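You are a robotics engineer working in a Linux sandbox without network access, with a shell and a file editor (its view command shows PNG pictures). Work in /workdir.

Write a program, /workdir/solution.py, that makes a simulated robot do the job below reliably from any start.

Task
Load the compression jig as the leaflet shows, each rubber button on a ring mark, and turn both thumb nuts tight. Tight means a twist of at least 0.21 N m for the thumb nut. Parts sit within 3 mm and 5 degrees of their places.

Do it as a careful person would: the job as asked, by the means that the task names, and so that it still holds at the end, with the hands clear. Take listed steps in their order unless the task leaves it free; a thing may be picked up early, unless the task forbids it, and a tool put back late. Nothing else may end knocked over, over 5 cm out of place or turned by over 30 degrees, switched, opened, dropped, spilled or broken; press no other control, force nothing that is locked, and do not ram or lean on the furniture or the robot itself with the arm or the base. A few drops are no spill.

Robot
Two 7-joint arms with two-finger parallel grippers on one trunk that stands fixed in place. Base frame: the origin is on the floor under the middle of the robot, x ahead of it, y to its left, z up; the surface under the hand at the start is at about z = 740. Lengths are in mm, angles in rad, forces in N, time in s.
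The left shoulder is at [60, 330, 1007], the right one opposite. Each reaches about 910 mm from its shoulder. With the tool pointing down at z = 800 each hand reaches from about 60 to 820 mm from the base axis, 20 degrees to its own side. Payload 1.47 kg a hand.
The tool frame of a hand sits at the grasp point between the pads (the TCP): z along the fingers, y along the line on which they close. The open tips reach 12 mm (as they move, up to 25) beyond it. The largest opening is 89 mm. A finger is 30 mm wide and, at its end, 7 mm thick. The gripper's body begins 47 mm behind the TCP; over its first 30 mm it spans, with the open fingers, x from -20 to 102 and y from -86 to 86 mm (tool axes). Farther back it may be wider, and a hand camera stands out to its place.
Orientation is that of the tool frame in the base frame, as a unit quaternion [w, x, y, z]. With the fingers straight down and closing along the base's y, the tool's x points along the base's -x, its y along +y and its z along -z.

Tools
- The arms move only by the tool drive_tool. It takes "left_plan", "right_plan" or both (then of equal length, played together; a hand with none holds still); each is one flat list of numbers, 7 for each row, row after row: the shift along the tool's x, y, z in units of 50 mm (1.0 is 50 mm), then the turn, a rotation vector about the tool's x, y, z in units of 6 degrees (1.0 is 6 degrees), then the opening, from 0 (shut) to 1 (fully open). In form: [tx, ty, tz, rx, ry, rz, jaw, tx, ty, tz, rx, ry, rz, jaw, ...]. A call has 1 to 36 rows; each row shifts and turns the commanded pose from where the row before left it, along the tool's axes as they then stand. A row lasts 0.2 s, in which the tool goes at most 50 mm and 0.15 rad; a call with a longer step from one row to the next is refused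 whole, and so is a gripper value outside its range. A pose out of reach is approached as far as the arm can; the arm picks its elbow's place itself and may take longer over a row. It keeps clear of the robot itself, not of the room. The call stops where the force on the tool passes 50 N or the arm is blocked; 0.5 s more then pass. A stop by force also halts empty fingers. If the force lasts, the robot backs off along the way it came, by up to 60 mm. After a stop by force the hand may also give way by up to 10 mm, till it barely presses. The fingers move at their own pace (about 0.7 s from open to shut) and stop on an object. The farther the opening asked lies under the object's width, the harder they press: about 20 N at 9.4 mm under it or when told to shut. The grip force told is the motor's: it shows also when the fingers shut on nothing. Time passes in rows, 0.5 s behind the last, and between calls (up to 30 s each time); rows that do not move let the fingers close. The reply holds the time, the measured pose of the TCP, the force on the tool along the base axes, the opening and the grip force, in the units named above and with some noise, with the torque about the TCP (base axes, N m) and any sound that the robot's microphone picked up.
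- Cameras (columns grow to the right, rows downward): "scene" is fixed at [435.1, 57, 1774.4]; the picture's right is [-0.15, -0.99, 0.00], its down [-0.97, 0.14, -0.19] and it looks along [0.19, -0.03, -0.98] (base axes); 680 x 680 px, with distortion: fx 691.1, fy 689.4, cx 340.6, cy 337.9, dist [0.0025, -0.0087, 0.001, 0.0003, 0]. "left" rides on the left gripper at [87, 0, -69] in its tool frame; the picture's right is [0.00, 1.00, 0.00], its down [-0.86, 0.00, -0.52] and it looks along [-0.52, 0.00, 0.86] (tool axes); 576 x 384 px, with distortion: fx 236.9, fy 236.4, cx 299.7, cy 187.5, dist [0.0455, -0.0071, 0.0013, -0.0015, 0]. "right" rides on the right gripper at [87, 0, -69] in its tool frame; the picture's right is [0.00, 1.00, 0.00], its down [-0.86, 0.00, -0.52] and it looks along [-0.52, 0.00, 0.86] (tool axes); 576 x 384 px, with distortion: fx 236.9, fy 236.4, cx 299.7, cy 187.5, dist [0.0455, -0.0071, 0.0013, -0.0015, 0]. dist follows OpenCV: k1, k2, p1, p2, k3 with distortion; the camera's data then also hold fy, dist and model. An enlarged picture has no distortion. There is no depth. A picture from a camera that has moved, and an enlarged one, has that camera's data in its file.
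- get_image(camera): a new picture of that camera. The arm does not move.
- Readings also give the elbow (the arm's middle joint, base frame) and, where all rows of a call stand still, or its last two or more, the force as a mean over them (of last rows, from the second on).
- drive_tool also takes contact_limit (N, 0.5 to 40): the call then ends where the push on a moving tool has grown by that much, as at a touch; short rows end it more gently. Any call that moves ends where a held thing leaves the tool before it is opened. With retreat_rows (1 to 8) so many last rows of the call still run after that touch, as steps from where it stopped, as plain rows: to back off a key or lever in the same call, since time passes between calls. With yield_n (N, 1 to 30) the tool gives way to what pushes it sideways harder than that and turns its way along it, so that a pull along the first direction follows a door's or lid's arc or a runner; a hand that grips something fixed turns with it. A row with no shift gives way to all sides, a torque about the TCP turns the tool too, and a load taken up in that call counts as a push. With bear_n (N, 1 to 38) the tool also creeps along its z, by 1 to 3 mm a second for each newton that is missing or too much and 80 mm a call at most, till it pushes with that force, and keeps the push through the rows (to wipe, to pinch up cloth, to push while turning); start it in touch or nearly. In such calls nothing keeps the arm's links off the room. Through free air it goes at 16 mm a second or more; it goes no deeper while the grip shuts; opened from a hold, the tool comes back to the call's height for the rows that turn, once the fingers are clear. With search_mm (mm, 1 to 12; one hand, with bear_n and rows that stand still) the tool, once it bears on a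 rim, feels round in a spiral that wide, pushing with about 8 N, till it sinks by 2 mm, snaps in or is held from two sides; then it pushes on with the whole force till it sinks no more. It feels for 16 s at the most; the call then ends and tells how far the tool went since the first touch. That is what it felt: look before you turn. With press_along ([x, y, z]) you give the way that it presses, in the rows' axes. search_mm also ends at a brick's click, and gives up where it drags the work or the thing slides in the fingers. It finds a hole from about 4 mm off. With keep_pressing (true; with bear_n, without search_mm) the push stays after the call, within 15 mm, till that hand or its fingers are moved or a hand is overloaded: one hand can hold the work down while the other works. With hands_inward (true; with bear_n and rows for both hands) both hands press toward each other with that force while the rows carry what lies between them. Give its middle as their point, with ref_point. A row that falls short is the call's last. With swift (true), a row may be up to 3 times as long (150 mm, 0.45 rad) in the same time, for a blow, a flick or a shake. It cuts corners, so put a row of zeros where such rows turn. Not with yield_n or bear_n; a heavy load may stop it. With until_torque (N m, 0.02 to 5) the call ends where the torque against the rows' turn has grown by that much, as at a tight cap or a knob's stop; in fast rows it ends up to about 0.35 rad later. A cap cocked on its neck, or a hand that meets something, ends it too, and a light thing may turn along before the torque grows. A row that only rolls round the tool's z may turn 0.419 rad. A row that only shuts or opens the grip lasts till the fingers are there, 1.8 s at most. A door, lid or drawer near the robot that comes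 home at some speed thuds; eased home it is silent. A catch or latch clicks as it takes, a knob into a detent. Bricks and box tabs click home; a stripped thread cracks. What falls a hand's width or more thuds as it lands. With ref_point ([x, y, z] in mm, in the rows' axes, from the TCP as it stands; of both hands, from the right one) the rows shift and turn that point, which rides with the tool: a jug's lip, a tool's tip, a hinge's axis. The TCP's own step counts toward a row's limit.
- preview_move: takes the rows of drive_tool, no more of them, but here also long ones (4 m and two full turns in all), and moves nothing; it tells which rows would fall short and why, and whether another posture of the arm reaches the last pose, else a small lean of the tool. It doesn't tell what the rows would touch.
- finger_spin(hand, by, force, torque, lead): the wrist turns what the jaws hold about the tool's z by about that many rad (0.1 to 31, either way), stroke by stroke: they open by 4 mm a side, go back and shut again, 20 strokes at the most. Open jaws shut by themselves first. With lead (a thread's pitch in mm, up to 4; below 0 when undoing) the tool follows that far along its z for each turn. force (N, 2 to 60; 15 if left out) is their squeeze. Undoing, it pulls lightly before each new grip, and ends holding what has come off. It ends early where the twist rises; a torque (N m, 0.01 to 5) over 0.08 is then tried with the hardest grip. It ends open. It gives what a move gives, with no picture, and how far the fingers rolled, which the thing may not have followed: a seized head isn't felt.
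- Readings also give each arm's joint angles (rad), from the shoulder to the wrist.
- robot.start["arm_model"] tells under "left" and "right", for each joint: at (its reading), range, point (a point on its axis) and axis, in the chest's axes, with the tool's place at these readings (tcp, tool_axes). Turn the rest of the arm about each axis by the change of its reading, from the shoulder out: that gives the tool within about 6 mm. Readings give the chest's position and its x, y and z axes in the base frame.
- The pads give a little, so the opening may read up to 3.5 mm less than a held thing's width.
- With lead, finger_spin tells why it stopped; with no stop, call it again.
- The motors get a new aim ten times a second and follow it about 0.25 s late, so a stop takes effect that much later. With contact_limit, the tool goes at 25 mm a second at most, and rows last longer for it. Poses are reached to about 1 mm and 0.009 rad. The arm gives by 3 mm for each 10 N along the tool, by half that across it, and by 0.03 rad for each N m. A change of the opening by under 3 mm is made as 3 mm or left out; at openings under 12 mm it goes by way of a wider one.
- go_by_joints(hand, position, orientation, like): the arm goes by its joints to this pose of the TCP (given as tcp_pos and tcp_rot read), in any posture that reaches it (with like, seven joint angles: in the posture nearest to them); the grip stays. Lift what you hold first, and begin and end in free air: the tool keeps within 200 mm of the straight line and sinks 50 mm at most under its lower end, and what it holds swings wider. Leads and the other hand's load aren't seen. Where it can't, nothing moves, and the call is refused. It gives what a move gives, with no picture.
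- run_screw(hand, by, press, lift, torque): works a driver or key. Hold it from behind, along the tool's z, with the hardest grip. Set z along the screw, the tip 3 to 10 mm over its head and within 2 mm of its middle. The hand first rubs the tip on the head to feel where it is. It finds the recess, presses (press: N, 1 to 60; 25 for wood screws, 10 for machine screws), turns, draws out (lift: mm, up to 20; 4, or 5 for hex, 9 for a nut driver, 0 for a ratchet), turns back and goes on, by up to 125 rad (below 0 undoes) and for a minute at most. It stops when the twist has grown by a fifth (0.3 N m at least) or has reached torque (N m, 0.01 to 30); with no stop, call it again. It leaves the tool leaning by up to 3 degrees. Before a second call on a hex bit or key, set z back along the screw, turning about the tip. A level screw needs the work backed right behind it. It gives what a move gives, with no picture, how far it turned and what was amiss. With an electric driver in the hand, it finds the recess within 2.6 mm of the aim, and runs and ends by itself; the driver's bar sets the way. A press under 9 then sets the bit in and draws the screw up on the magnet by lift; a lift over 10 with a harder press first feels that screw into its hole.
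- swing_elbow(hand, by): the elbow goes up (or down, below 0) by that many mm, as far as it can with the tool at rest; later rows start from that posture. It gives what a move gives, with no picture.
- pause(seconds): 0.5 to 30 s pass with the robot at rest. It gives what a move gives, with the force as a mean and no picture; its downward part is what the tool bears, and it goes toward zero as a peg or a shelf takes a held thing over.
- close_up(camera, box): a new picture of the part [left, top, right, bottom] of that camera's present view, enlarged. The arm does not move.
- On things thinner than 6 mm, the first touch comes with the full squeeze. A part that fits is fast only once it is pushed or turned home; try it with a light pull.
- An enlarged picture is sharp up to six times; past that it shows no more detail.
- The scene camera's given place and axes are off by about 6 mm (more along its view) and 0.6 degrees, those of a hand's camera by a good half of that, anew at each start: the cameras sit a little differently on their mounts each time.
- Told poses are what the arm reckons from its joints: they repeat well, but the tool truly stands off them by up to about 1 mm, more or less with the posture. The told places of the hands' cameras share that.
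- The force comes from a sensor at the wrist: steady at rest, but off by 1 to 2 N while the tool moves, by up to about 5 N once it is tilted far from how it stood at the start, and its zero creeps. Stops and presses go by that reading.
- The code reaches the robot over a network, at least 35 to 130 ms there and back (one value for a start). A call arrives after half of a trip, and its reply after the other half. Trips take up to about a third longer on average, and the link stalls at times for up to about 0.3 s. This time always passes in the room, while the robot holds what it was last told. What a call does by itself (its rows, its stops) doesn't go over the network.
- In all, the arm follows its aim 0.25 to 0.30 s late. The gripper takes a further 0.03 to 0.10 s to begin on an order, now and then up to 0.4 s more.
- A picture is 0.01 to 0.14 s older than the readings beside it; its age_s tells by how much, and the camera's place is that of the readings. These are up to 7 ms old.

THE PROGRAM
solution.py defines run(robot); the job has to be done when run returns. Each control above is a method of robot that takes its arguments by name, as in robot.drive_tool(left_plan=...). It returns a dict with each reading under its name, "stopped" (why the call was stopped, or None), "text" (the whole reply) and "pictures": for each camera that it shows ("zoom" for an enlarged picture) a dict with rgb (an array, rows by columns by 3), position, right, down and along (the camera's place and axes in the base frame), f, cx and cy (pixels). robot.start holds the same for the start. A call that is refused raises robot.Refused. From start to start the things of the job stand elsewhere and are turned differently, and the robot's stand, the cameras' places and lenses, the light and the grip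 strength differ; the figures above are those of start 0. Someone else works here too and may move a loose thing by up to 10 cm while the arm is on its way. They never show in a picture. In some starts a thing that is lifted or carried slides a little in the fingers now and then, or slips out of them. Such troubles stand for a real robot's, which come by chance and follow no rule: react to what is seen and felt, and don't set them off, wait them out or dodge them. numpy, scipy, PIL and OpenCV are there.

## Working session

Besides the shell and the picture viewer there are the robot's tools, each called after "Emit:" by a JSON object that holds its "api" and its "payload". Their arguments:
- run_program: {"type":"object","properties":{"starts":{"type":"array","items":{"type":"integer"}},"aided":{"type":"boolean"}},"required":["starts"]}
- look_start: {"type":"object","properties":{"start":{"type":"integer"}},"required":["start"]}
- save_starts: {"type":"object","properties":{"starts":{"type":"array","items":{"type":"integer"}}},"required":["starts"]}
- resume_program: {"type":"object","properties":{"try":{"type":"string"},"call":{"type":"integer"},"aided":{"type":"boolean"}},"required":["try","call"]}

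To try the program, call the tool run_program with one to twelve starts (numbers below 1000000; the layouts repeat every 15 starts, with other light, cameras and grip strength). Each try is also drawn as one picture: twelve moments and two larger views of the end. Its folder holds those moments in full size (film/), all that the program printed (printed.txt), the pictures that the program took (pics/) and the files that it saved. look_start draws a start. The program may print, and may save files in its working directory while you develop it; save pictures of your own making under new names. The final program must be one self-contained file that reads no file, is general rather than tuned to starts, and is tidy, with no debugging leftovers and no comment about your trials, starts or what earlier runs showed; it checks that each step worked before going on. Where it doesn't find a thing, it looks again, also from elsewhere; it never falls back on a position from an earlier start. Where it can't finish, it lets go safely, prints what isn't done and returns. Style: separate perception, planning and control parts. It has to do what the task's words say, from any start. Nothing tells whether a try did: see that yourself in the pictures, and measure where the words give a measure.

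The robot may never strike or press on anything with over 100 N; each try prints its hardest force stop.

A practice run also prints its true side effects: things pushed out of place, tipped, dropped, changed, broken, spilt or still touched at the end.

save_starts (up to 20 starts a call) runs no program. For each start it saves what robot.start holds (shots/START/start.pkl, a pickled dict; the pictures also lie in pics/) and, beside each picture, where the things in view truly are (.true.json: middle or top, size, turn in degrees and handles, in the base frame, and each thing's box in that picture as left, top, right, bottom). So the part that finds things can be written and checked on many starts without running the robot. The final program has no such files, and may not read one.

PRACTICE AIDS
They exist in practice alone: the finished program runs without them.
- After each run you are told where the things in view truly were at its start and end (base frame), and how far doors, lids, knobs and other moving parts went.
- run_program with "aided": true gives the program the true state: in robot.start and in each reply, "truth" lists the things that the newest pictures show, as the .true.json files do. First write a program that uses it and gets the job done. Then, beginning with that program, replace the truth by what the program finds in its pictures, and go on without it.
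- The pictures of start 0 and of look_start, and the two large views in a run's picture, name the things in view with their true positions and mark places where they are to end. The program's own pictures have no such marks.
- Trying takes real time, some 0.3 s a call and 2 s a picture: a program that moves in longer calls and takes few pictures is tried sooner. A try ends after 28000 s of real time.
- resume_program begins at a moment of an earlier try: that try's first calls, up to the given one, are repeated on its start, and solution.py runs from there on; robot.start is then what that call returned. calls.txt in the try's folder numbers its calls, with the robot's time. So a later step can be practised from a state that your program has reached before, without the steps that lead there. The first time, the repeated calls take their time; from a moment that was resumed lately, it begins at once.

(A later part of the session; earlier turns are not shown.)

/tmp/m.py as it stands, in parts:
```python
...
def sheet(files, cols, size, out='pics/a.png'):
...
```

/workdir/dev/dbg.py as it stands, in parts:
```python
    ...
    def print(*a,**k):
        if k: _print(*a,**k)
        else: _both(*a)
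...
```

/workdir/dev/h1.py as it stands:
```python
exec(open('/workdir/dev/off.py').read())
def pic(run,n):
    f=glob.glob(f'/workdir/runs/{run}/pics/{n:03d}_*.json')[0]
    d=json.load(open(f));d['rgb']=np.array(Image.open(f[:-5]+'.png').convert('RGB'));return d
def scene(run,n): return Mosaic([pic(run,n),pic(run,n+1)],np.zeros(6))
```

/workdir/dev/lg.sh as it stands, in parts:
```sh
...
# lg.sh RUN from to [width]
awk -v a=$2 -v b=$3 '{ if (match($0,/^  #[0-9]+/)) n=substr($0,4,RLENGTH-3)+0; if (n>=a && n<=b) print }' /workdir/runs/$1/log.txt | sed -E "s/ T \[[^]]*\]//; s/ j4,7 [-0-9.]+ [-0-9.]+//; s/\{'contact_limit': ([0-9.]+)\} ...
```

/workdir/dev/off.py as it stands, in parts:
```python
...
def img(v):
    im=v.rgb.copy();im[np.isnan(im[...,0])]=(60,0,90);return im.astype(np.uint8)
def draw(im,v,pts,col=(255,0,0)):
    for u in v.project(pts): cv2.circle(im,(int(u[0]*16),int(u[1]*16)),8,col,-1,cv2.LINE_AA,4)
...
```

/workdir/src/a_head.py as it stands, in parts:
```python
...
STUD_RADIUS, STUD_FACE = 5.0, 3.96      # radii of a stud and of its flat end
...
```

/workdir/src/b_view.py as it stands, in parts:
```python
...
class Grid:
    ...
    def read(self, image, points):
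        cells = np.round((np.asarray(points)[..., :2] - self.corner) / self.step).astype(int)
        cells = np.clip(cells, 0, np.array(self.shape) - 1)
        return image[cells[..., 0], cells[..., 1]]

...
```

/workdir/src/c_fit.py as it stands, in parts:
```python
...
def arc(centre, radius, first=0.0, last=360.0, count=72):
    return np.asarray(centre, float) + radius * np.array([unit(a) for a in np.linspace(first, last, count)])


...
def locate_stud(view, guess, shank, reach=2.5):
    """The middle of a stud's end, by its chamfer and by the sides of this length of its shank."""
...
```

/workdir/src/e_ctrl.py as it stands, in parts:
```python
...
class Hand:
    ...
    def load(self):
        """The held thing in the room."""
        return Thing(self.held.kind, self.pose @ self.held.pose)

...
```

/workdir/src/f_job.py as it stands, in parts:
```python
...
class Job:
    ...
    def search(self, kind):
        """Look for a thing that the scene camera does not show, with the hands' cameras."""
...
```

View /workdir/pics/a.png

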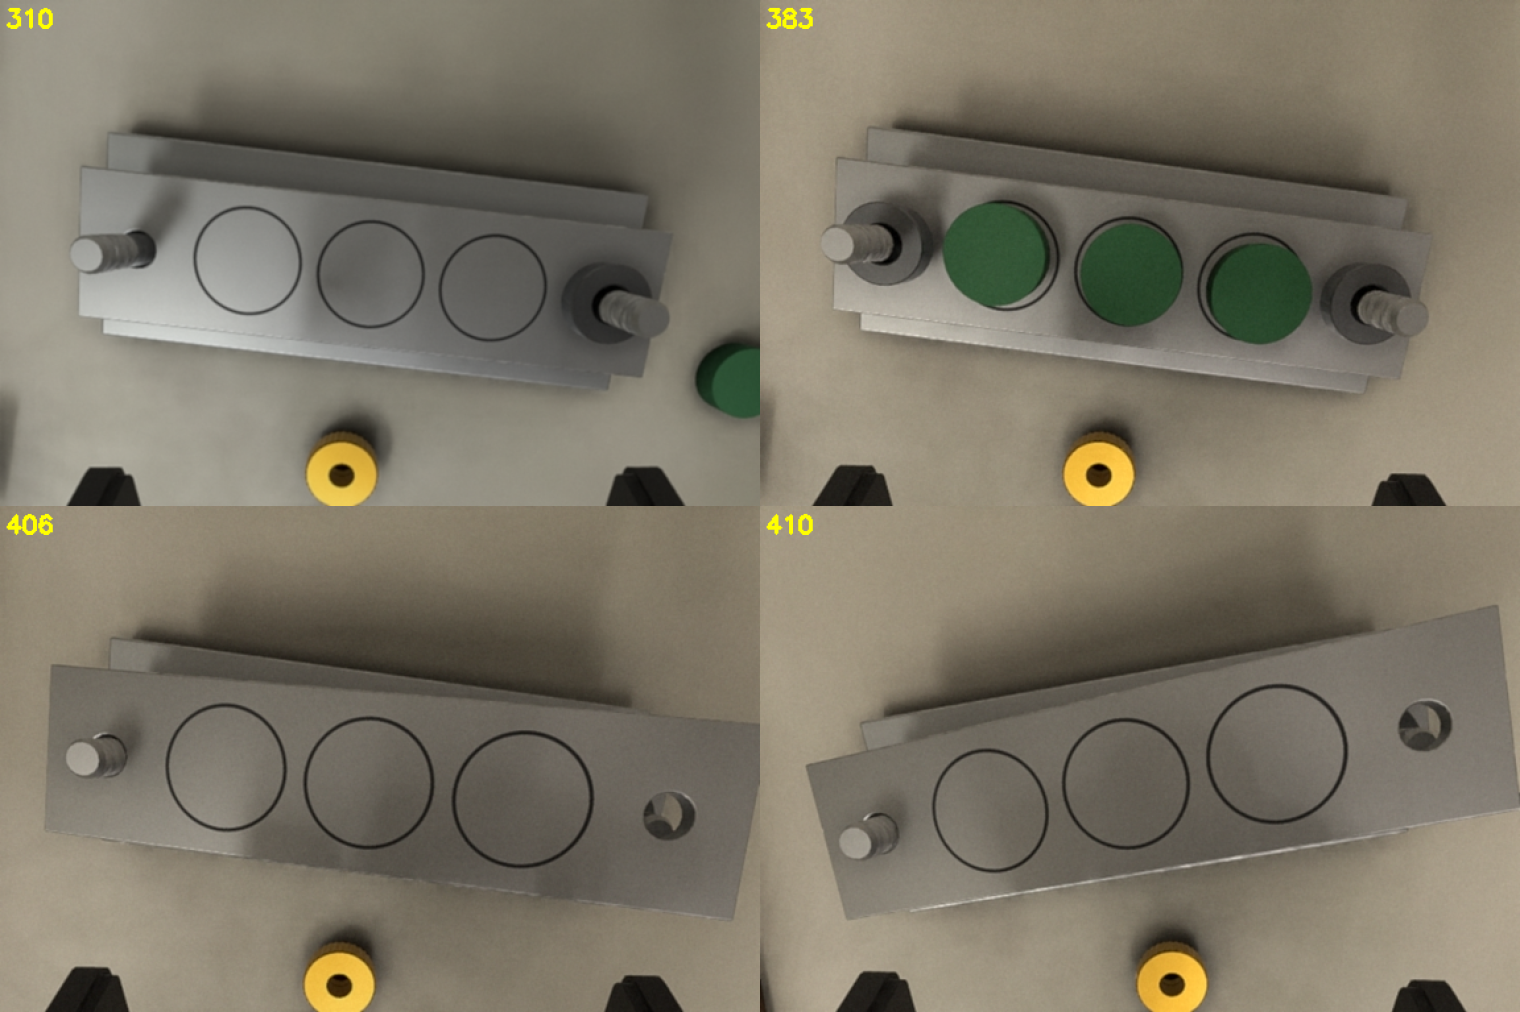

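```bash
cd /workdir; awk '{ if (match($0,/^  #[0-9]+/)) n=substr($0,4,RLENGTH-3)+0; if (n>=389 && n<=404) print }' runs/050_start5106/log.txt | sed -E 's/j4,7 [-0-9.]+ [-0-9.]+//; s/ +/ /g' | cut -c1-420
```

```text
 #389 drive l t681 n1 [623.8 245. 774.8] F [0.5, 0.1, -0.5] T [-0.05, -0.02, 0.06] w 46.0 22.8 
 #390 drive l t682 n4 [623.4 244.8 798.8] F [-0.7, -0.1, -5.7] T [0.01, -0.08, 0.04] w 46.0 22.9 
 #391 drive l t686 n13 [672.3 5.8 864.6] F [-0.8, 0.5, -5.4] T [-0.05, -0.08, 0.05] w 46.0 23.1 
 #392 swing l t687 n0 [673.7 7.3 865.6] F [0.0, 0.7, -5.2] T [-0.08, 0.0, 0.02] w 46.0 22.5 {'hand': 'left', 'by': 200.0} 
 #393 look l f237
 = locate_marks [673.54 -0.81 851.83] [-0.13 -0.23 -0.41] [-0.05 0.1 -0.33] q0.83
 #394 look l f953
 = locate_stud [721.08 -72.95 829.5 ] [1.66 1.57 0. ] q0.67
 #395 drive l t690 n10 [719.4 5.6 860.3] F [-0.6, -0.1, -5.6] T [0.02, -0.05, 0.03] w 46.0 22.9 
 #396 drive l t691 n3 [721.4 6.3 857.9] F [-0.7, 0.3, -5.3] T [-0.03, -0.07, 0.05] w 46.0 23.0 
 #397 drive l t694 n9 [721.9 6.7 851.2] F [-0.4, 0.1, -2.4] T [-0.11, -0.02, 0.05] w 46.0 23.1 {'contact_limit': 5.0} {'stopped': "stopped in row 9 (left hand): the force on the tool changed by as much as was asked; the commanded pose now lies on the row's line, as far along as the tool got"}
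 #398 drive l t695 n4 [721.9 6.7 851.2] F [-3.2, 1.5, 3.6] T [-0.02, 0.05, 0.05] w 46.0 23.2 {'contact_limit': 9.0} 
 #399 drive l t700 n2 [720.8 8.2 839.6] F [-1.3, 2.1, -2.6] T [-0.08, -0.01, 0.03] w 46.0 22.7 {'bear_n': 5.0, 'search_mm': 4.0, 'press_along': [-0.33989030054849734, -0.0012199939000304971, 0.9404642976785118]} {'stopped': 'stopped in row 2 (left hand): it sank and bears again, or is held from two sides; the commanded pose is now the measured one', 'the left tool went since the first touch': '[-1.1, 1.5, -11.6]'}
 #400 drive l t701 n1 [720.8 8.2 839.6] F [-1.5, 1.4, -3.2] T [-0.07, -0.02, 0.02] w 46.0 22.6 {'contact_limit': 7.0} 
 #401 drive l t702 n8 [721.2 8.3 839.4] F [-0.3, 0.6, -2.3] T [-0.05, -0.04, 0.05] w 46.0 23.0 {'contact_limit': 5.0} {'stopped': "stopped in row 5 (left hand): the force on the tool changed by as much as was asked; the commanded pose now lies on the row's line, as far along as the tool got"}
 #402 drive l t703 n1 [721.2 8.3 839.6] F [-0.6, 0.2, -0.5] T [-0.06, -0.06, 0.05] w 55.6 0.0 
 #403 drive l t705 n4 [721.3 8.3 863.1] F [-0.9, 0.6, -0.7] T [-0.12, -0.1, 0.07] w 55.6 0.1 
 #404 drive l t708 n15 [675.6 -6.2 881.1] F [-0.2, 0.3, -0.6] T [-0.04, -0.05, -0.05] w 88.8 0.0 
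```

```bash
cd /workdir; cat > dev/t26.py <<'E'
import sys,glob,re,numpy as np
np.set_printoptions(precision=2,suppress=True,linewidth=200)
num=lambda s:[float(x) for x in re.findall(r'-?\d+\.?\d*',s)]
for d in sorted(sum([glob.glob(a) for a in sys.argv[1:]],[])):
    L=open(d+'/log.txt').read().split('\n');out=[]
    for i,l in enumerate(L):
        if '= locate_stud' in l and '= locate_marks' in L[i-2]:
            v=num(l);m=num(L[i-2]);seq=''
            for k in range(i+3,i+10):
                if ' n1 ' in L[k] and 'contact' not in L[k] and 'bear' not in L[k]: break
                seq+='S' if 'search' in L[k] else 'x' if 'stopped' in L[k] else '.'
            f=num(re.search(r'F \[[^]]*\]',L[i+3]).group(0))
            out.append('(%4.1f %4.1f|%4.1f %4.1f %4.1f y%4.1f F%4.1f %4.1f %-5s)'%(v[3],v[4],*m[3:6],m[8],f[0],f[1],seq))
    print(d[5:8],d[-4:],*out)
E
python dev/t26.py 'runs/042*' 'runs/049*' 'runs/050*'
cat > /tmp/v.py <<'E'
exec(open('/workdir/dev/h1.py').read())
V=load('050_start5106',hide=False)
v=V[394];a=v.args[0][1];end,s=locate_stud(v,a[0],15,6)
im=img(v);im2=im.copy();draw(im2,v,arc(end,STUD_FACE,count=20));draw(im2,v,arc(a[0],STUD_FACE,count=20),(0,255,0))
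sheet([img(V[393]),im2],2,'a',760);print(v.mount,v.camera.p)
E
python /tmp/v.py
```

```text
042 5100 ( 0.0  0.4|-0.6 -0.2 -0.3 y-0.1 F 0.3 -0.1 ...  ) ( 0.1  0.5|-0.6 -0.3 -0.6 y-0.1 F-0.3 -0.4 ...  ) ( 0.2  0.4|-0.6 -0.1 -0.5 y-0.1 F-0.1 -0.2 ...  )
042 5101 (-0.2  0.5|-0.6 -0.2 -0.7 y 0.1 F-0.5  0.4 ...  ) (-0.5  0.7|-0.5 -0.2 -0.7 y 0.0 F 0.0  0.4 ...  ) (-0.8 -0.3| 0.2 -0.2  1.9 y 0.2 F 0.5  1.2 ...  )
042 5102 (-0.3 -0.5| 0.7 -0.4 -0.6 y 0.1 F-1.2  0.9 ..x  ) ( 0.1 -0.1| 0.1 -0.4 -1.3 y 0.2 F-1.2  0.5 ...  ) ( 0.4  0.3|-0.5 -0.1 -0.8 y-0.4 F-1.1 -0.2 ...  )
042 5103 (-0.5  0.2| 0.1 -0.2 -0.4 y 0.2 F 0.0  0.4 ...  ) ( 0.1  0.0|-0.3  0.0 -0.7 y 0.1 F 0.1  0.2 x... ) ( 0.5  0.6|-0.1 -0.1 -0.2 y 0.2 F-0.1  0.3 ...  )
042 5104 (-0.1  0.5| 0.4 -0.1  3.0 y-0.2 F 0.1 -0.3 ...  ) (-0.5  0.0| 0.0 -0.1 -0.6 y 0.1 F 0.0 -0.2 ...  ) ( 0.3  0.2|-0.4 -0.0 -0.6 y-0.1 F-0.3 -0.3 ...  )
042 5105 (-0.5  0.4|-0.4 -0.5 -0.6 y 0.0 F 0.2 -0.3 ...  ) (-0.3  0.3|-0.3 -0.3 -1.1 y-0.1 F-0.2 -0.6 ...  ) (-1.1  0.4| 0.2 -0.3 -0.4 y-0.1 F-0.3 -0.5 ...  )
042 5106 ( 0.2 -0.2|-0.2  0.1 -0.4 y-0.1 F-0.1  0.2 ...  ) ( 0.5  0.3| 0.5  0.0 -0.3 y-0.3 F-0.1  0.2 ...  ) ( 0.1 -0.3|-0.2 -0.0 -0.4 y-0.0 F-0.7  0.3 ...  )
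042 5107 ( 0.3  0.5|-0.6  0.3 -0.9 y 0.1 F-0.2  0.6 ...  ) ( 0.2  0.2|-0.1  0.4 -0.5 y 0.1 F-0.6  0.8 ...  ) (-0.0 -0.0|-0.1  0.3 -0.6 y 0.0 F-0.3  0.6 ...  )
042 5108 ( 0.4  0.1|-0.0  0.0 -0.8 y 0.1 F-0.3 -0.1 ...  ) ( 2.1 -0.9|-0.4 -0.3 -0.3 y 0.5 F-0.2 -0.2 x.S..) ( 0.1 -0.1|-0.4 -0.1 -0.5 y-0.1 F-0.3  0.5 ...  )
042 5109 (-0.1  0.2|-0.2  0.0 -0.2 y 0.0 F 0.0  0.1 ...  ) ( 0.4  0.1|-0.2  0.4 -5.3 y-0.1 F-0.1  0.1 ...  ) ( 0.3  0.7|-0.2  0.0 -0.5 y 0.1 F-0.3  0.1 ...  )
042 5110 ( 0.5  0.4|-0.2  0.2 -0.4 y 0.0 F-0.1  0.1 ...  ) (-1.1 -0.9|-0.2  0.0 -0.4 y 0.1 F 0.0 -0.7 x... ) ( 1.0  1.4|-0.0 -0.1 -0.4 y 0.1 F-0.7 -0.1 x.S..)
042 5111 ( 0.2  0.2|-0.3 -0.1 -0.3 y 0.0 F-2.7  0.1 ...  ) ( 0.2  0.4|-0.5  0.1 -0.4 y-0.1 F-2.2  0.0 ...  ) (-0.2  0.1|-0.2 -0.1 -0.4 y-0.1 F-0.7  0.3 ...  )
049 4009 ( 1.1  1.2| 0.1  0.0 -0.7 y-0.1 F 0.7 -0.3 ...  ) (-0.1  0.3| 0.1  0.2 -0.7 y 0.0 F 0.9 -0.9 ...  ) (-0.3  0.2|-0.5  0.1 -0.4 y-0.2 F 1.0 -0.7 ...  )
049 4029
049 4043 ( 0.4  0.4|-0.2 -0.1 -0.3 y-0.1 F-0.1  0.3 ...  ) (-0.5  0.1|-0.1 -0.1 -0.8 y 0.1 F-0.2  0.2 ...  ) (-0.0  0.1|-0.5 -0.1 -0.6 y 0.2 F-0.3  0.3 ...  )
049 5106 (-0.2  0.4|-0.4 -0.2 -0.6 y-0.0 F-0.1  0.6 ...  ) (-0.4  0.1| 1.1 -0.3 -0.5 y-0.3 F-0.7  0.1 ...  ) ( 0.2  0.1|-0.5 -0.1 -0.2 y 0.0 F-0.8  0.4 ...  )
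049 5111 (-0.1  0.2|-0.3 -0.1 -0.7 y 0.2 F-0.5  0.4 ...  ) ( 0.1  0.0| 0.4  0.1 -0.8 y 0.0 F-0.7  0.5 ...  ) ( 0.1  0.1|-0.4 -0.1 -0.3 y 0.0 F-1.1 -0.1 ...  )
049 6012 (-0.1  0.5|-0.1 -0.2 -0.6 y 0.2 F-0.1  0.2 ...  ) ( 0.4  0.4|-0.2 -0.1 -0.5 y 0.3 F 0.5  0.4 ...  ) ( 0.1 -0.0| 0.1 -0.0 -0.3 y 0.1 F 0.0  0.3 ...  )
050 4029 ( 0.2 -0.1|-0.2  0.4 -0.6 y 0.3 F 0.1  1.0 ...  ) ( 0.9 -0.1|-0.8  0.3 -0.9 y 0.2 F-0.2  1.0 x.S....) (-0.1  0.5| 0.1  0.2  0.0 y 0.1 F-0.5  0.5 x... ) ( 0.9  0.9|-0.1  0.2 -0.6 y-0.1 F-0.1  0.6 ...  )
050 4043 ( 0.0  0.3|-0.6  0.2 -0.9 y-0.0 F-0.2  0.2 .... ) ( 0.5 -0.1|-0.5  0.3 -0.4 y-0.2 F-0.1  0.5 ...  ) (-0.8  0.6|-0.7  0.3 -0.8 y-0.0 F-0.3  0.1 ...  )
050 5106 (-0.2  0.2|-0.7 -0.2 -0.4 y-0.0 F-0.1 -0.1 ...  ) (-0.3 -0.2| 0.6  0.0 -0.6 y-0.3 F-0.4 -0.1 ...  ) ( 1.7  1.6|-0.1 -0.2 -0.4 y-0.3 F-0.4  0.1 x.S.x)
050 5108 ( 0.7 -0.1| 0.0  0.3 -0.7 y-0.2 F-0.4  0.3 ...  ) ( 0.5  0.1|-0.2  0.1 -0.6 y 0.1 F-0.5 -0.1 ...  ) ( 0.0 -0.0|-0.9  0.1 -0.5 y-0.1 F-0.2  0.2 ...  )
[-1.38 -1.82  6.46  0.   -0.   -0.01] [674.64 -50.43 953.75]
```

View /workdir/pics/a.png

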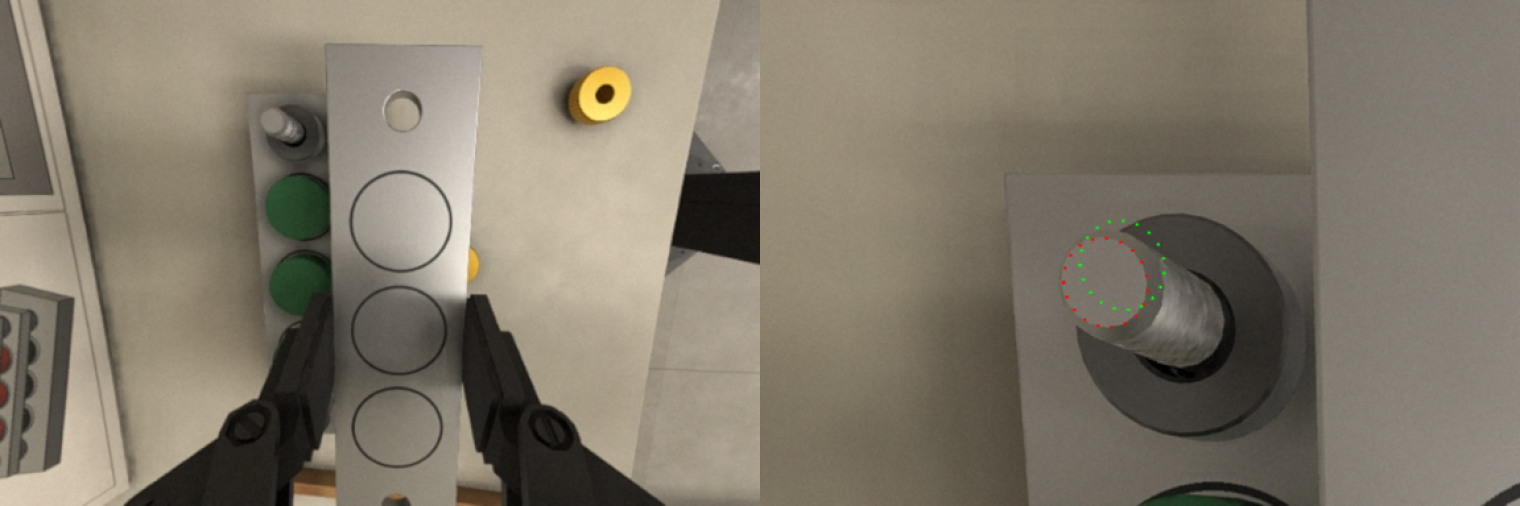

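```bash
cd /workdir; cat > dev/t27.py <<'E'
exec(open('/workdir/dev/h1.py').read())
import re
tcp=lambda l:np.array([float(x) for x in re.findall(r'-?\d+\.?\d*',re.search(r'\[[^]]*\]',l).group(0))])
rows=[]
for d in sorted(sum([glob.glob(a) for a in sys.argv[1:]],[])):
    run=d[5:];L={}
    for l in open(d+'/log.txt'):
        m=re.match(r'  #(\d+) (drive|swing) ',l)
        if m: L[int(m.group(1))]=(m.group(2),tcp(l))
    for l in pickle.load(open(d+'/log.pkl','rb')):
        n=l['n'];f=glob.glob(f'{d}/pics/{n:03d}_*.json')
        if not f: continue
        j=json.load(open(f[0]));k=max(k for k in L if k<n)
        jump=L[k][1]-L[k-1][1] if L[k][0]=='swing' and k-1 in L else np.zeros(3)
        diff=np.array(j['position'])-l['told'][0]
        rows.append((L[k][0]=='swing',*jump,*diff,n-k))
        if '5106' in run and n in(393,394,383,341,343): print(run,n,j['position'],l['told'][0],jump,j.get('age_s'))
R=np.array(rows)
for s in(0,1):
    m=R[R[:,0]==s];print('swing' if s else 'drive',len(m),'diff mean',m[:,4:7].mean(0),'sd',m[:,4:7].std(0),'max',abs(m[:,4:7]).max(0))
m=R[R[:,0]==1];big=m[np.linalg.norm(m[:,1:4],axis=1)>1.5];print(len(big));print(big[:25,1:])
E
python dev/t27.py 'runs/050*' 'runs/042_start510[18]' 'runs/042_start5110'; cat runs/050_start5106/pics/394_zoom.json | head -c 600
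```

```text
drive 5 diff mean [-58.57  -2.61  19.88] sd [54.54 49.97 26.1 ] max [133.55  93.51  35.87]
swing 165 diff mean [-53.86 -21.19 138.54] sd [169.16 255.18 294.95] max [388.49 577.32 876.13]
1
[[ 0.5  -1.1   2.4  52.63 48.29 14.45  1.  ]]cat: runs/050_start5106/pics/394_zoom.json: No such file or directory
```

```bash
cd /workdir; cat > dev/t27.py <<'E'
exec(open('/workdir/dev/h1.py').read())
import re
tcp=lambda l:np.array([float(x) for x in re.findall(r'-?\d+\.?\d*',re.search(r'\[[^]]*\]',l).group(0))])
rows=[]
for d in sorted(sum([glob.glob(a) for a in sys.argv[1:]],[])):
    run=d[5:];L={}
    for l in open(d+'/log.txt'):
        m=re.match(r'  #(\d+) (drive|swing) ',l)
        if m: L[int(m.group(1))]=(m.group(2),tcp(l))
    J=[json.load(open(f)) for f in sorted(glob.glob(d+'/pics/*.json'),key=lambda f:int(f.split('/')[-1].split('_')[0])) if not f.split('/')[-1].startswith('000') and 'true' not in f]
    J=[j for j in J if j['position'][2]<1500]
    logs=pickle.load(open(d+'/log.pkl','rb'))
    for l,j in zip(logs,J):
        n=l['n'];k=max(k for k in L if k<n)
        jump=L[k][1]-L[k-1][1] if L[k][0]=='swing' and k-1 in L else np.zeros(3)
        diff=np.array(j['position'])-l['told'][0]
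        rows.append((L[k][0]=='swing',*jump,*diff,n-k))
        if '5106' in run and n in(393,394,383,341,343): print(run,n,j['position'],l['told'][0],jump,j.get('age_s'))
print(j)
R=np.array(rows)
for s in(0,1):
    m=R[R[:,0]==s];print('swing' if s else 'drive',len(m),'diff mean',m[:,4:7].mean(0),'sd',m[:,4:7].std(0),'max',abs(m[:,4:7]).max(0))
m=R[R[:,0]==1];big=m[np.linalg.norm(m[:,1:4],axis=1)>1.5];print(len(big));print(big[:25,1:])
E
python dev/t27.py 'runs/050*' 'runs/042_start510[18]' 'runs/042_start5110'
```

```text
050_start5106 341 [736.9, 10.2, 953.3] [738.38   8.89 953.61] [-0.1 -0.1  0. ] 0.048
050_start5106 343 [745.8, 30.4, 921.0] [747.28  28.99 921.41] [0. 0. 0.] 0.028
050_start5106 383 [730.3, -1.9, 976.4] [729.74  -2.25 976.39] [-0.1  0.5  0.1] 0.033
050_start5106 393 [672.3, -51.3, 958.6] [673.25 -49.88 960.44] [1.4 1.5 1. ] 0.019
050_start5106 394 [672.5, -51.8, 959.9] [673.25 -49.88 960.44] [1.4 1.5 1. ] 0.03
{'position': [508.8, 56.6, 947.8], 'right': [-0.2614, -0.9652, 0.0069], 'down': [-0.635, 0.1666, -0.7543], 'along': [0.7269, -0.2015, -0.6564], 'f': 681.1, 'cx': 291.6, 'cy': 232.3, 'age_s': 0.022}
drive 53 diff mean [ 0.58  0.15 -0.  ] sd [1.02 1.17 0.27] max [2.13 2.62 0.71]
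swing 616 diff mean [ 0.29  0.36 -0.1 ] sd [0.89 1.35 0.31] max [2.52 3.24 3.35]
9
[[ 1.2  -0.9   0.2  -0.37  3.24  0.7   1.  ]
 [ 0.5  -1.1   2.4   1.73  2.29 -0.25  1.  ]
 [ 0.5  -1.1   2.4  -0.97 -0.51 -3.35  2.  ]
 [ 1.3   1.3   0.8  -0.78 -0.46  0.1   1.  ]
 [ 1.3   1.3   0.8  -1.88 -1.76  0.    2.  ]
 [ 1.5   1.3   1.2  -0.3  -1.13 -0.87  1.  ]
 [ 0.9   1.1   0.7   0.29 -0.5  -0.58  1.  ]
 [ 1.4   1.5   1.   -0.95 -1.42 -1.84  1.  ]
 [ 1.4   1.5   1.   -0.75 -1.92 -0.54  2.  ]]
```

```bash
cd /workdir; python dev/t25.py 'runs/050*'; for r in 4029 4043 5106 5108; do grep -A1 -E "held_part (black|red|green)" runs/050_start$r/log.txt | grep -v '^--' | sed -E 's/[][]/ /g' | awk '/held/{h=sprintf("%5.1f %5.1f %s",$7,$8,$NF)} /marks/{n++; if(n%2==0) printf "(h %s m %5.1f %5.1f %s) ", h,$6,$7,$NF} END{print ""}'; done
```

```text
050_start4029 vs studs [0.8 0.5 0.7 0.8 1.2 1.6 0.5 1.3 1.7] [ 0.3  -0.64] | vs rings [1.1 0.8 0.5 0.7 0.4 0.7 0.6 0.4 1.1] [-0.14 -0.18] [0.94 0.91 0.84]
050_start4043 vs studs [1.2 1.1 1.2 2.  1.8 1.3 0.9 1.5 0.8] [ 0.06 -0.45] | vs rings [1.  1.2 1.1 1.2 1.1 1.  0.9 1.4 0.8] [ 0.15 -0.19] [0.97 0.8  0.83]
050_start5106 vs studs [1.  0.4 1.9 2.2 1.5 0.8 0.5 1.  1.1] [ 0.75 -0.64] | vs rings [0.7 0.6 1.8 1.5 1.  0.2 0.8 0.6 0.8] [ 0.39 -0.36] [0.91 0.82 0.79]
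050_start5108 vs studs [0.2 1.  0.5 0.6 1.5 1.1 0.3 1.1 2. ] [-0.22 -0.36] | vs rings [0.2 0.9 0.4 1.  1.  0.5 0.9 0.4 1.1] [-0.17 -0.19] [0.87 0.81 0.86]
-1 [ 0.23 -0.25  0.05  0.04] [0.61 0.84 0.67 0.64]
0 [-0.05 -0.55 -0.22 -0.26] [0.97 0.48 0.75 0.3 ]
1 [ 0.5  -0.77  0.34 -0.48] [0.75 0.56 0.58 0.41]
[1.08 1.88 2.15 2.21] [0.85 1.18 1.69 1.77]
(h  -0.2   0.5 q0.45 m   0.0   0.2 q0.35) (h   0.0  -0.0 q0.41 m  -0.3   0.3 q0.48) (h  -0.1  -0.1 q0.43 m   0.5   0.3 q0.22) (h  -0.1   0.2 q0.44 m  -0.6   0.2 q0.69) (h  -0.1  -0.1 q0.42 m  -0.1   0.3 q0.49) (h  -0.1   0.1 q0.48 m  -0.1   0.3 q0.35) (h   0.0   0.0 q0.38 m   0.1   0.1 q0.69) (h  -0.2   0.0 q0.42 m  -0.4   0.1 q0.47) (h  -0.0  -0.0 q0.44 m  -0.4   0.0 q0.35) 
(h  -0.2  -0.5 q0.32 m  -0.1   0.1 q0.29) (h  -0.1  -1.6 q0.36 m   0.1  -0.1 q0.66) (h  -0.2  -0.2 q0.41 m   0.2  -0.0 q0.30) (h  -0.2  -0.6 q0.39 m  -0.1  -0.3 q0.77) (h  -0.1  -1.4 q0.35 m   0.3   0.1 q0.65) (h  -0.2  -0.4 q0.45 m   0.1  -0.3 q0.33) (h   0.0  -1.1 q0.36 m   0.5  -0.1 q0.77) (h  -0.2  -0.2 q0.39 m   0.3  -0.0 q0.61) (h  -0.0  -1.2 q0.40 m   0.3   0.0 q0.33) 
(h  -0.1  -1.1 q0.39 m  -0.1   0.4 q0.31) (h  -0.1  -0.4 q0.33 m  -0.0   0.0 q0.65) (h  -0.2   0.1 q0.35 m   0.2   0.4 q0.00) (h   0.1  -0.4 q0.32 m  -0.1  -0.5 q0.76) (h  -0.1   0.8 q0.32 m   0.3  -0.2 q0.60) (h   0.1  -1.1 q0.38 m   0.1  -0.1 q0.32) (h   0.2  -1.5 q0.28 m   0.0  -0.3 q0.74) (h  -0.1   1.0 q0.34 m   0.3  -0.2 q0.49) (h  -0.1  -0.1 q0.41 m   0.0   0.0 q0.33) 
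(h   0.2  -0.2 q0.37 m  -0.6  -0.0 q0.33) (h  -0.1  -1.4 q0.31 m   0.1   0.0 q0.66) (h   0.0  -1.4 q0.38 m   0.1  -0.1 q0.00) (h   0.3   1.1 q0.27 m   0.3  -0.1 q0.73) (h  -0.0  -1.0 q0.33 m   0.3  -0.3 q0.65) (h  -0.2  -0.3 q0.39 m  -0.1   0.1 q0.33) (h   0.3  -1.1 q0.28 m   0.2  -0.2 q0.56) (h  -0.1  -0.7 q0.31 m   0.2  -0.2 q0.53) (h  -0.0  -0.0 q0.38 m   0.5  -0.1 q0.32) 
```

```bash
cd /workdir; ls; wc -l src/*.py; cat mk.sh; cat src/a_head.py
```

```text
__pycache__
dev
mk.sh
mont.py
pics
runs
shots
solution.py
src
src_025
start0
   179 src/a_head.py
   286 src/b_view.py
   418 src/c_fit.py
   638 src/d_plan.py
   187 src/e_ctrl.py
   715 src/f_job.py
  2423 total
#!/bin/sh
cd /workdir; cat src/*.py dev/dbg.py "$@" > solution.py; python -m py_compile solution.py && python -m pyflakes solution.py 2>/dev/null | head
"""Load the compression jig as its leaflet shows and tighten both thumb nuts.

The file has four parts: perception (pictures to poses), planning (poses to
postures and paths), control (postures to robot calls) and the job itself.
Lengths are in mm and forces in N; headings and leans are in degrees.
"""
from contextlib import suppress
from copy import copy
from dataclasses import dataclass, field, replace
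from itertools import combinations, product

import cv2
import numpy as np
from scipy import ndimage
from scipy.optimize import least_squares
from scipy.spatial.transform import Rotation

# ---------------------------------------------------------------------------
# The kit and the robot
# ---------------------------------------------------------------------------

LAYERS = ("black", "red", "green")      # the leaflet's order, from the base up
TABLE = 740.0
UP = np.array([0.0, 0.0, 1.0])


@dataclass(frozen=True)
class Shape:
    """Size of a round part; face and bore are the radii of its flat top."""
    radius: float
    height: float
    face: float
    bore: float = 0.0


BUTTON = Shape(14.5, 12.5, 14.3)
SHAPES = {"black": BUTTON, "red": BUTTON, "green": BUTTON,
          "spacer": Shape(12.0, 9.4, 11.4, 6.2),
          "nut": Shape(15.0, 17.0, 14.2, 5.25)}
KNURL, COLLAR_RADIUS = 10.5, 8.9        # the height of a nut's knurl; under it is the collar
KIT = {"black": 3, "red": 3, "green": 3, "spacer": 6, "nut": 2, "plate": 3}

BASE_SIZE = (200.0, 76.0, 16.0)
PLATE_SIZE = (180.0, 46.0, 8.0)
LAYER_HEIGHT = BUTTON.height + PLATE_SIZE[2]
RACK_HEIGHT = 14.0
MARK_RADIUS = 16.2
MARKS = (-38.0, 0.0, 38.0)              # along the base or a plate
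STUDS = (-72.0, 72.0)
STUD_RADIUS, STUD_FACE = 5.0, 3.96      # radii of a stud and of its flat end
STUD_LENGTH = 73.5                      # above the base's top
PLATE_BORE, BLANK_BORE = 6.0, 5.3       # radii of a plate's holes, on its marked side and on the other
SLIDE = 8.0                             # how far a part may slide down in the jaws unnoticed


def height_of(kind):
    return PLATE_SIZE[2] if kind == "plate" else SHAPES[kind].height


def width_of(kind):
    return PLATE_SIZE[1] if kind == "plate" else 2 * SHAPES[kind].radius


def drums_of(kind):
    """A round part as cylinders: each one's radius, and how deep its two ends lie under the top."""
    shape = SHAPES[kind]
    if kind == "nut":
        return [(shape.radius, 0.0, KNURL), (COLLAR_RADIUS, KNURL, shape.height)]
    return [(shape.radius, 0.0, shape.height)]


def tip_length(opening):
    """How far the fingers reach beyond the TCP; they swing on links."""
    return 25.1 - 56.0 + np.sqrt(56.0 ** 2 - ((opening - 17.0) / 2) ** 2)


def unit(degrees):
    """Level unit vector with this bearing."""
    angle = np.radians(degrees)
    return np.array([np.cos(angle), np.sin(angle), 0.0])


def bearing(vector):
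    return float(np.degrees(np.arctan2(vector[1], vector[0])))


def wrap(degrees, period=360.0):
    return (degrees + period / 2) % period - period / 2


def apart(a, b):
    """Level distance between two points."""
    return float(np.hypot(a[0] - b[0], a[1] - b[1]))


def at_height(point, z):
    return np.array([point[0], point[1], z], float)


def turn(vector):
    return Rotation.from_rotvec(vector).as_matrix()


def turn_vector(matrix):
    return Rotation.from_matrix(matrix).as_rotvec()


@dataclass(frozen=True, eq=False)
class Pose:
    """A place and the axes (as columns) of a frame."""
    p: np.ndarray
    R: np.ndarray = field(default_factory=lambda: np.eye(3))

    @staticmethod
    def level(point, yaw=0.0):
        return Pose(np.array(point, float), turn(UP * np.radians(yaw)))

    @property
    def yaw(self):
        return bearing(self.R[:, 0])

    @property
    def tilt(self):
        return float(np.degrees(np.arccos(np.clip(self.R[2, 2], -1, 1))))

    def __matmul__(self, other):
        return Pose(self.p + self.R @ other.p, self.R @ other.R)

    def inverse(self):
        return Pose(-self.R.T @ self.p, self.R.T)

    def shifted(self, shift):
        return Pose(self.p + shift, self.R)

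    def turned(self, degrees):
        return Pose(self.p, turn(UP * np.radians(degrees)) @ self.R)

    def to_world(self, points):
        return self.p + np.asarray(points, float) @ self.R.T

    def to_local(self, points):
        return (np.asarray(points, float) - self.p) @ self.R

    def along(self, distance, above=0.0):
        return self.to_world([distance, 0.0, above])


@dataclass(eq=False)
class Thing:
    """A part as it was last seen; its pose is the middle of its top face. A mere hint of one has no score."""
    kind: str
    pose: Pose
    score: float = 1.0
    blank: bool = False                 # a plate with its unmarked side up

    @property
    def p(self):
        return self.pose.p

    @property
    def floor(self):
        return self.p[2] - height_of(self.kind)

    @property
    def middle(self):
        return self.p - self.pose.R[:, 2] * height_of(self.kind) / 2

    @property
    def on_edge(self):
        return 25 < self.pose.tilt < 155

    def upright(self, floor):
        """The part as it would stand on a floor, where it is now."""
        return Thing(self.kind, Pose(at_height(self.middle, floor + height_of(self.kind))), self.score)

    def among(self, things, distance):
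        return any(other.kind == self.kind and apart(other.p, self.p) < distance for other in things)
```

```bash
cd /workdir; cat src/e_ctrl.py
```

```text
# ---------------------------------------------------------------------------
# Control
# ---------------------------------------------------------------------------


class Setback(Exception):
    """A step did not work out; the job looks again and retries."""


class Link:
    """The robot, with its newest readings."""

    def __init__(self, robot):
        self.robot = robot
        self.readings = robot.start
        self.lenses = robot.start["pictures"]

    def call(self, name, **arguments):
        try:
            reply = getattr(self.robot, name)(**arguments)
        except self.robot.Refused as refusal:
            raise Setback(f"{name} was refused: {refusal}") from refusal
        if "left_tcp_pos" in reply:
            self.readings = reply
        return reply

    def drive(self, plans, **options):
        """Play rows for one hand or both; tells whether they ran to their end."""
        length = max(map(len, plans.values()))
        for first in range(0, length, 36):
            chunks = {}
            for side, rows in plans.items():
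                padded = rows + [[0.0] * 6 + rows[-1][6:]] * (length - len(rows))
                chunks[side + "_plan"] = [float(value) for row in padded[first:first + 36] for value in row]
            if self.call("drive_tool", **chunks, **options)["stopped"]:
                return False
        return True

    def picture(self, camera):
        return self.call("get_image", camera=camera)["pictures"][camera]

    def close_up(self, camera, whole, points):
        """An enlarged picture of the points, given a view of the camera's whole picture."""
        pixels = whole.project(points)
        size = np.array(whole.rgb.shape[1::-1], float)
        half = size * np.clip((np.ptp(pixels, axis=0) / size).max(), 1 / 6, 1.0) / 2
        middle = np.clip((pixels.min(0) + pixels.max(0)) / 2, half, size - half)
        box = np.clip([*(middle - half), *(middle + half)], 0, [*size, *size])
        return self.call("close_up", camera=camera, box=[float(value) for value in box])["pictures"]["zoom"]


class Hand:
    """One arm with its gripper and its camera."""

    def __init__(self, link, side):
        self.link, self.side = link, side
        self.opening = WIDE_OPEN
        self.held = None                # the thing in the jaws, in the tool's frame
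        self.mount = np.zeros(6)
        self.white = None               # the bench's colour in this camera
        self.calibrated = False
        self.lens = self.pose.inverse() @ View(link.lenses[side]).told

    def reading(self, name):
        return self.link.readings[f"{self.side}_{name}"]

    @property
    def pose(self):
        w, x, y, z = self.reading("tcp_rot")
        return Pose(np.array(self.reading("tcp_pos"), float), Rotation.from_quat([x, y, z, w]).as_matrix())

    @property
    def stance(self):
        """The present stance, its heading counted the way the wrist is wound."""
        pose = self.pose
        wound = np.degrees(self.reading("joint angles")[6]) * (1 if self.side == "left" else -1)
        rough = outward(self.side, pose.p) + wound
        heading = rough + wrap(bearing(pose.R[:, 1]) + 90 - rough)
        return Stance(pose.p, heading, float(np.degrees(np.arctan2(pose.R[2, 0], -pose.R[2, 2]))))

    @property
    def width(self):
        return self.reading("gripper_width")

    @property
    def force(self):
        return np.array(self.reading("force"), float)

    @property
    def load(self):
        """The held thing in the room."""
        return Thing(self.held.kind, self.pose @ self.held.pose)

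    @property
    def boxes(self):
        if self.held:
            return np.concatenate([hand_boxes(self.width), held_boxes(self.held)])
        return np.concatenate([hand_boxes(self.width), hand_boxes(self.opening)])

    def grips(self, width):
        return self.opening == 0 and -4.0 < self.width - width < 2.5

    def check_hold(self):
        if self.held and not self.grips(width_of(self.held.kind)):
            raise Setback(f"the {self.held.kind} part has left the {self.side} hand")

    def still_rows(self, count):
        return [[0.0] * 6 + [self.opening / WIDE_OPEN]] * count

    def rows(self, stances, step):
        """Rows that lead from the present pose through the stances, at most step mm each."""
        way = [self.stance] + list(stances)
        lengths = [max(np.linalg.norm(b.p - a.p) / step, np.hypot(b.heading - a.heading, b.lean - a.lean) / 7.5, 1e-6)
                   for a, b in zip(way, way[1:])]
        marks = np.concatenate([[0], np.cumsum(lengths)])
        rows, last = [], self.pose
        for mark in np.linspace(0, marks[-1], int(np.ceil(marks[-1])) + 1)[1:]:
            leg = min(np.searchsorted(marks, mark) - 1, len(lengths) - 1)
            pose = way[leg].toward(way[leg + 1], (mark - marks[leg]) / lengths[leg]).pose
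            change = last.inverse() @ pose
            rows.append([*(change.p / 50), *(np.degrees(turn_vector(change.R)) / 6), self.opening / WIDE_OPEN])
            last = pose
        return rows

    def shift_rows(self, shift, step):
        count = int(np.ceil(np.linalg.norm(shift) / step)) or 1
        return [[*(self.pose.R.T @ shift / count / 50), 0, 0, 0, self.opening / WIDE_OPEN]] * count

    def follow(self, stances, step=36.0):
        """Go through the stances in free air, and come to rest."""
        finished = self.link.drive({self.side: self.rows(stances, step) + self.still_rows(2)})
        self.check_hold()
        if not finished or np.linalg.norm(self.pose.p - stances[-1].p) > 8:
            raise Setback(f"the {self.side} hand did not get to its place")

    def rise(self, height, step=16.0):
        self.follow([within_reach(self.side, self.stance.shifted(UP * height), 2.0)], step)

    def feel_to(self, place, step, limit):
        """Go to a place until something pushes back; tells how far above it the tool ends."""
        self.link.drive({self.side: self.shift_rows(place - self.pose.p, step)}, contact_limit=limit)
        self.check_hold()
        return self.pose.p[2] - place[2]

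    def raise_elbow(self):
        """Keep to one posture, since the arm's own error changes with the elbow's place."""
        self.link.call("swing_elbow", hand=self.side, by=200.0)
        self.check_hold()

    def seek_stud(self):
        """Bear down with the held part and feel round; tells whether it sank over a stud."""
        plan = {self.side + "_plan": self.still_rows(1)[0] * 2}
        down = [float(value) for value in -self.pose.R[2]]
        reply = self.link.call("drive_tool", **plan, bear_n=5.0, search_mm=4.0, press_along=down)
        self.check_hold()
        return "sank" in (reply["stopped"] or "")

    def lower_to(self, floor, step, limit):
        """Lower the held part's underside to a height; tells how far above it the part ends."""
        return self.feel_to(self.pose.p + UP * (floor - self.load.floor), step, limit)

    def set_opening(self, opening):
        self.opening = opening
        self.link.drive({self.side: self.still_rows(1)})

    def let_go(self):
        kind, self.held = self.held.kind, None
        self.set_opening(open_for(kind))

    def view(self, points=None):
        """A view from the hand's camera, placed by the tool's reading; enlarged round the points, if given."""
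        told = self.pose @ self.lens
        if points is None:
            picture = self.link.picture(self.side)
        else:
            whole = View(self.link.lenses[self.side], self.mount).stand_at(told)
            picture = self.link.close_up(self.side, whole, points)
        view = View(picture, self.mount)
        return view.stand_at(Pose(told.p, view.told.R))

    def look(self, points=None):
        """A view from the hand's camera with the fingers blanked."""
        view = self.view(points)
        view.hide(finger_solids(self.pose, self.width, 1.2 if self.calibrated else 5.0))
        return view
```

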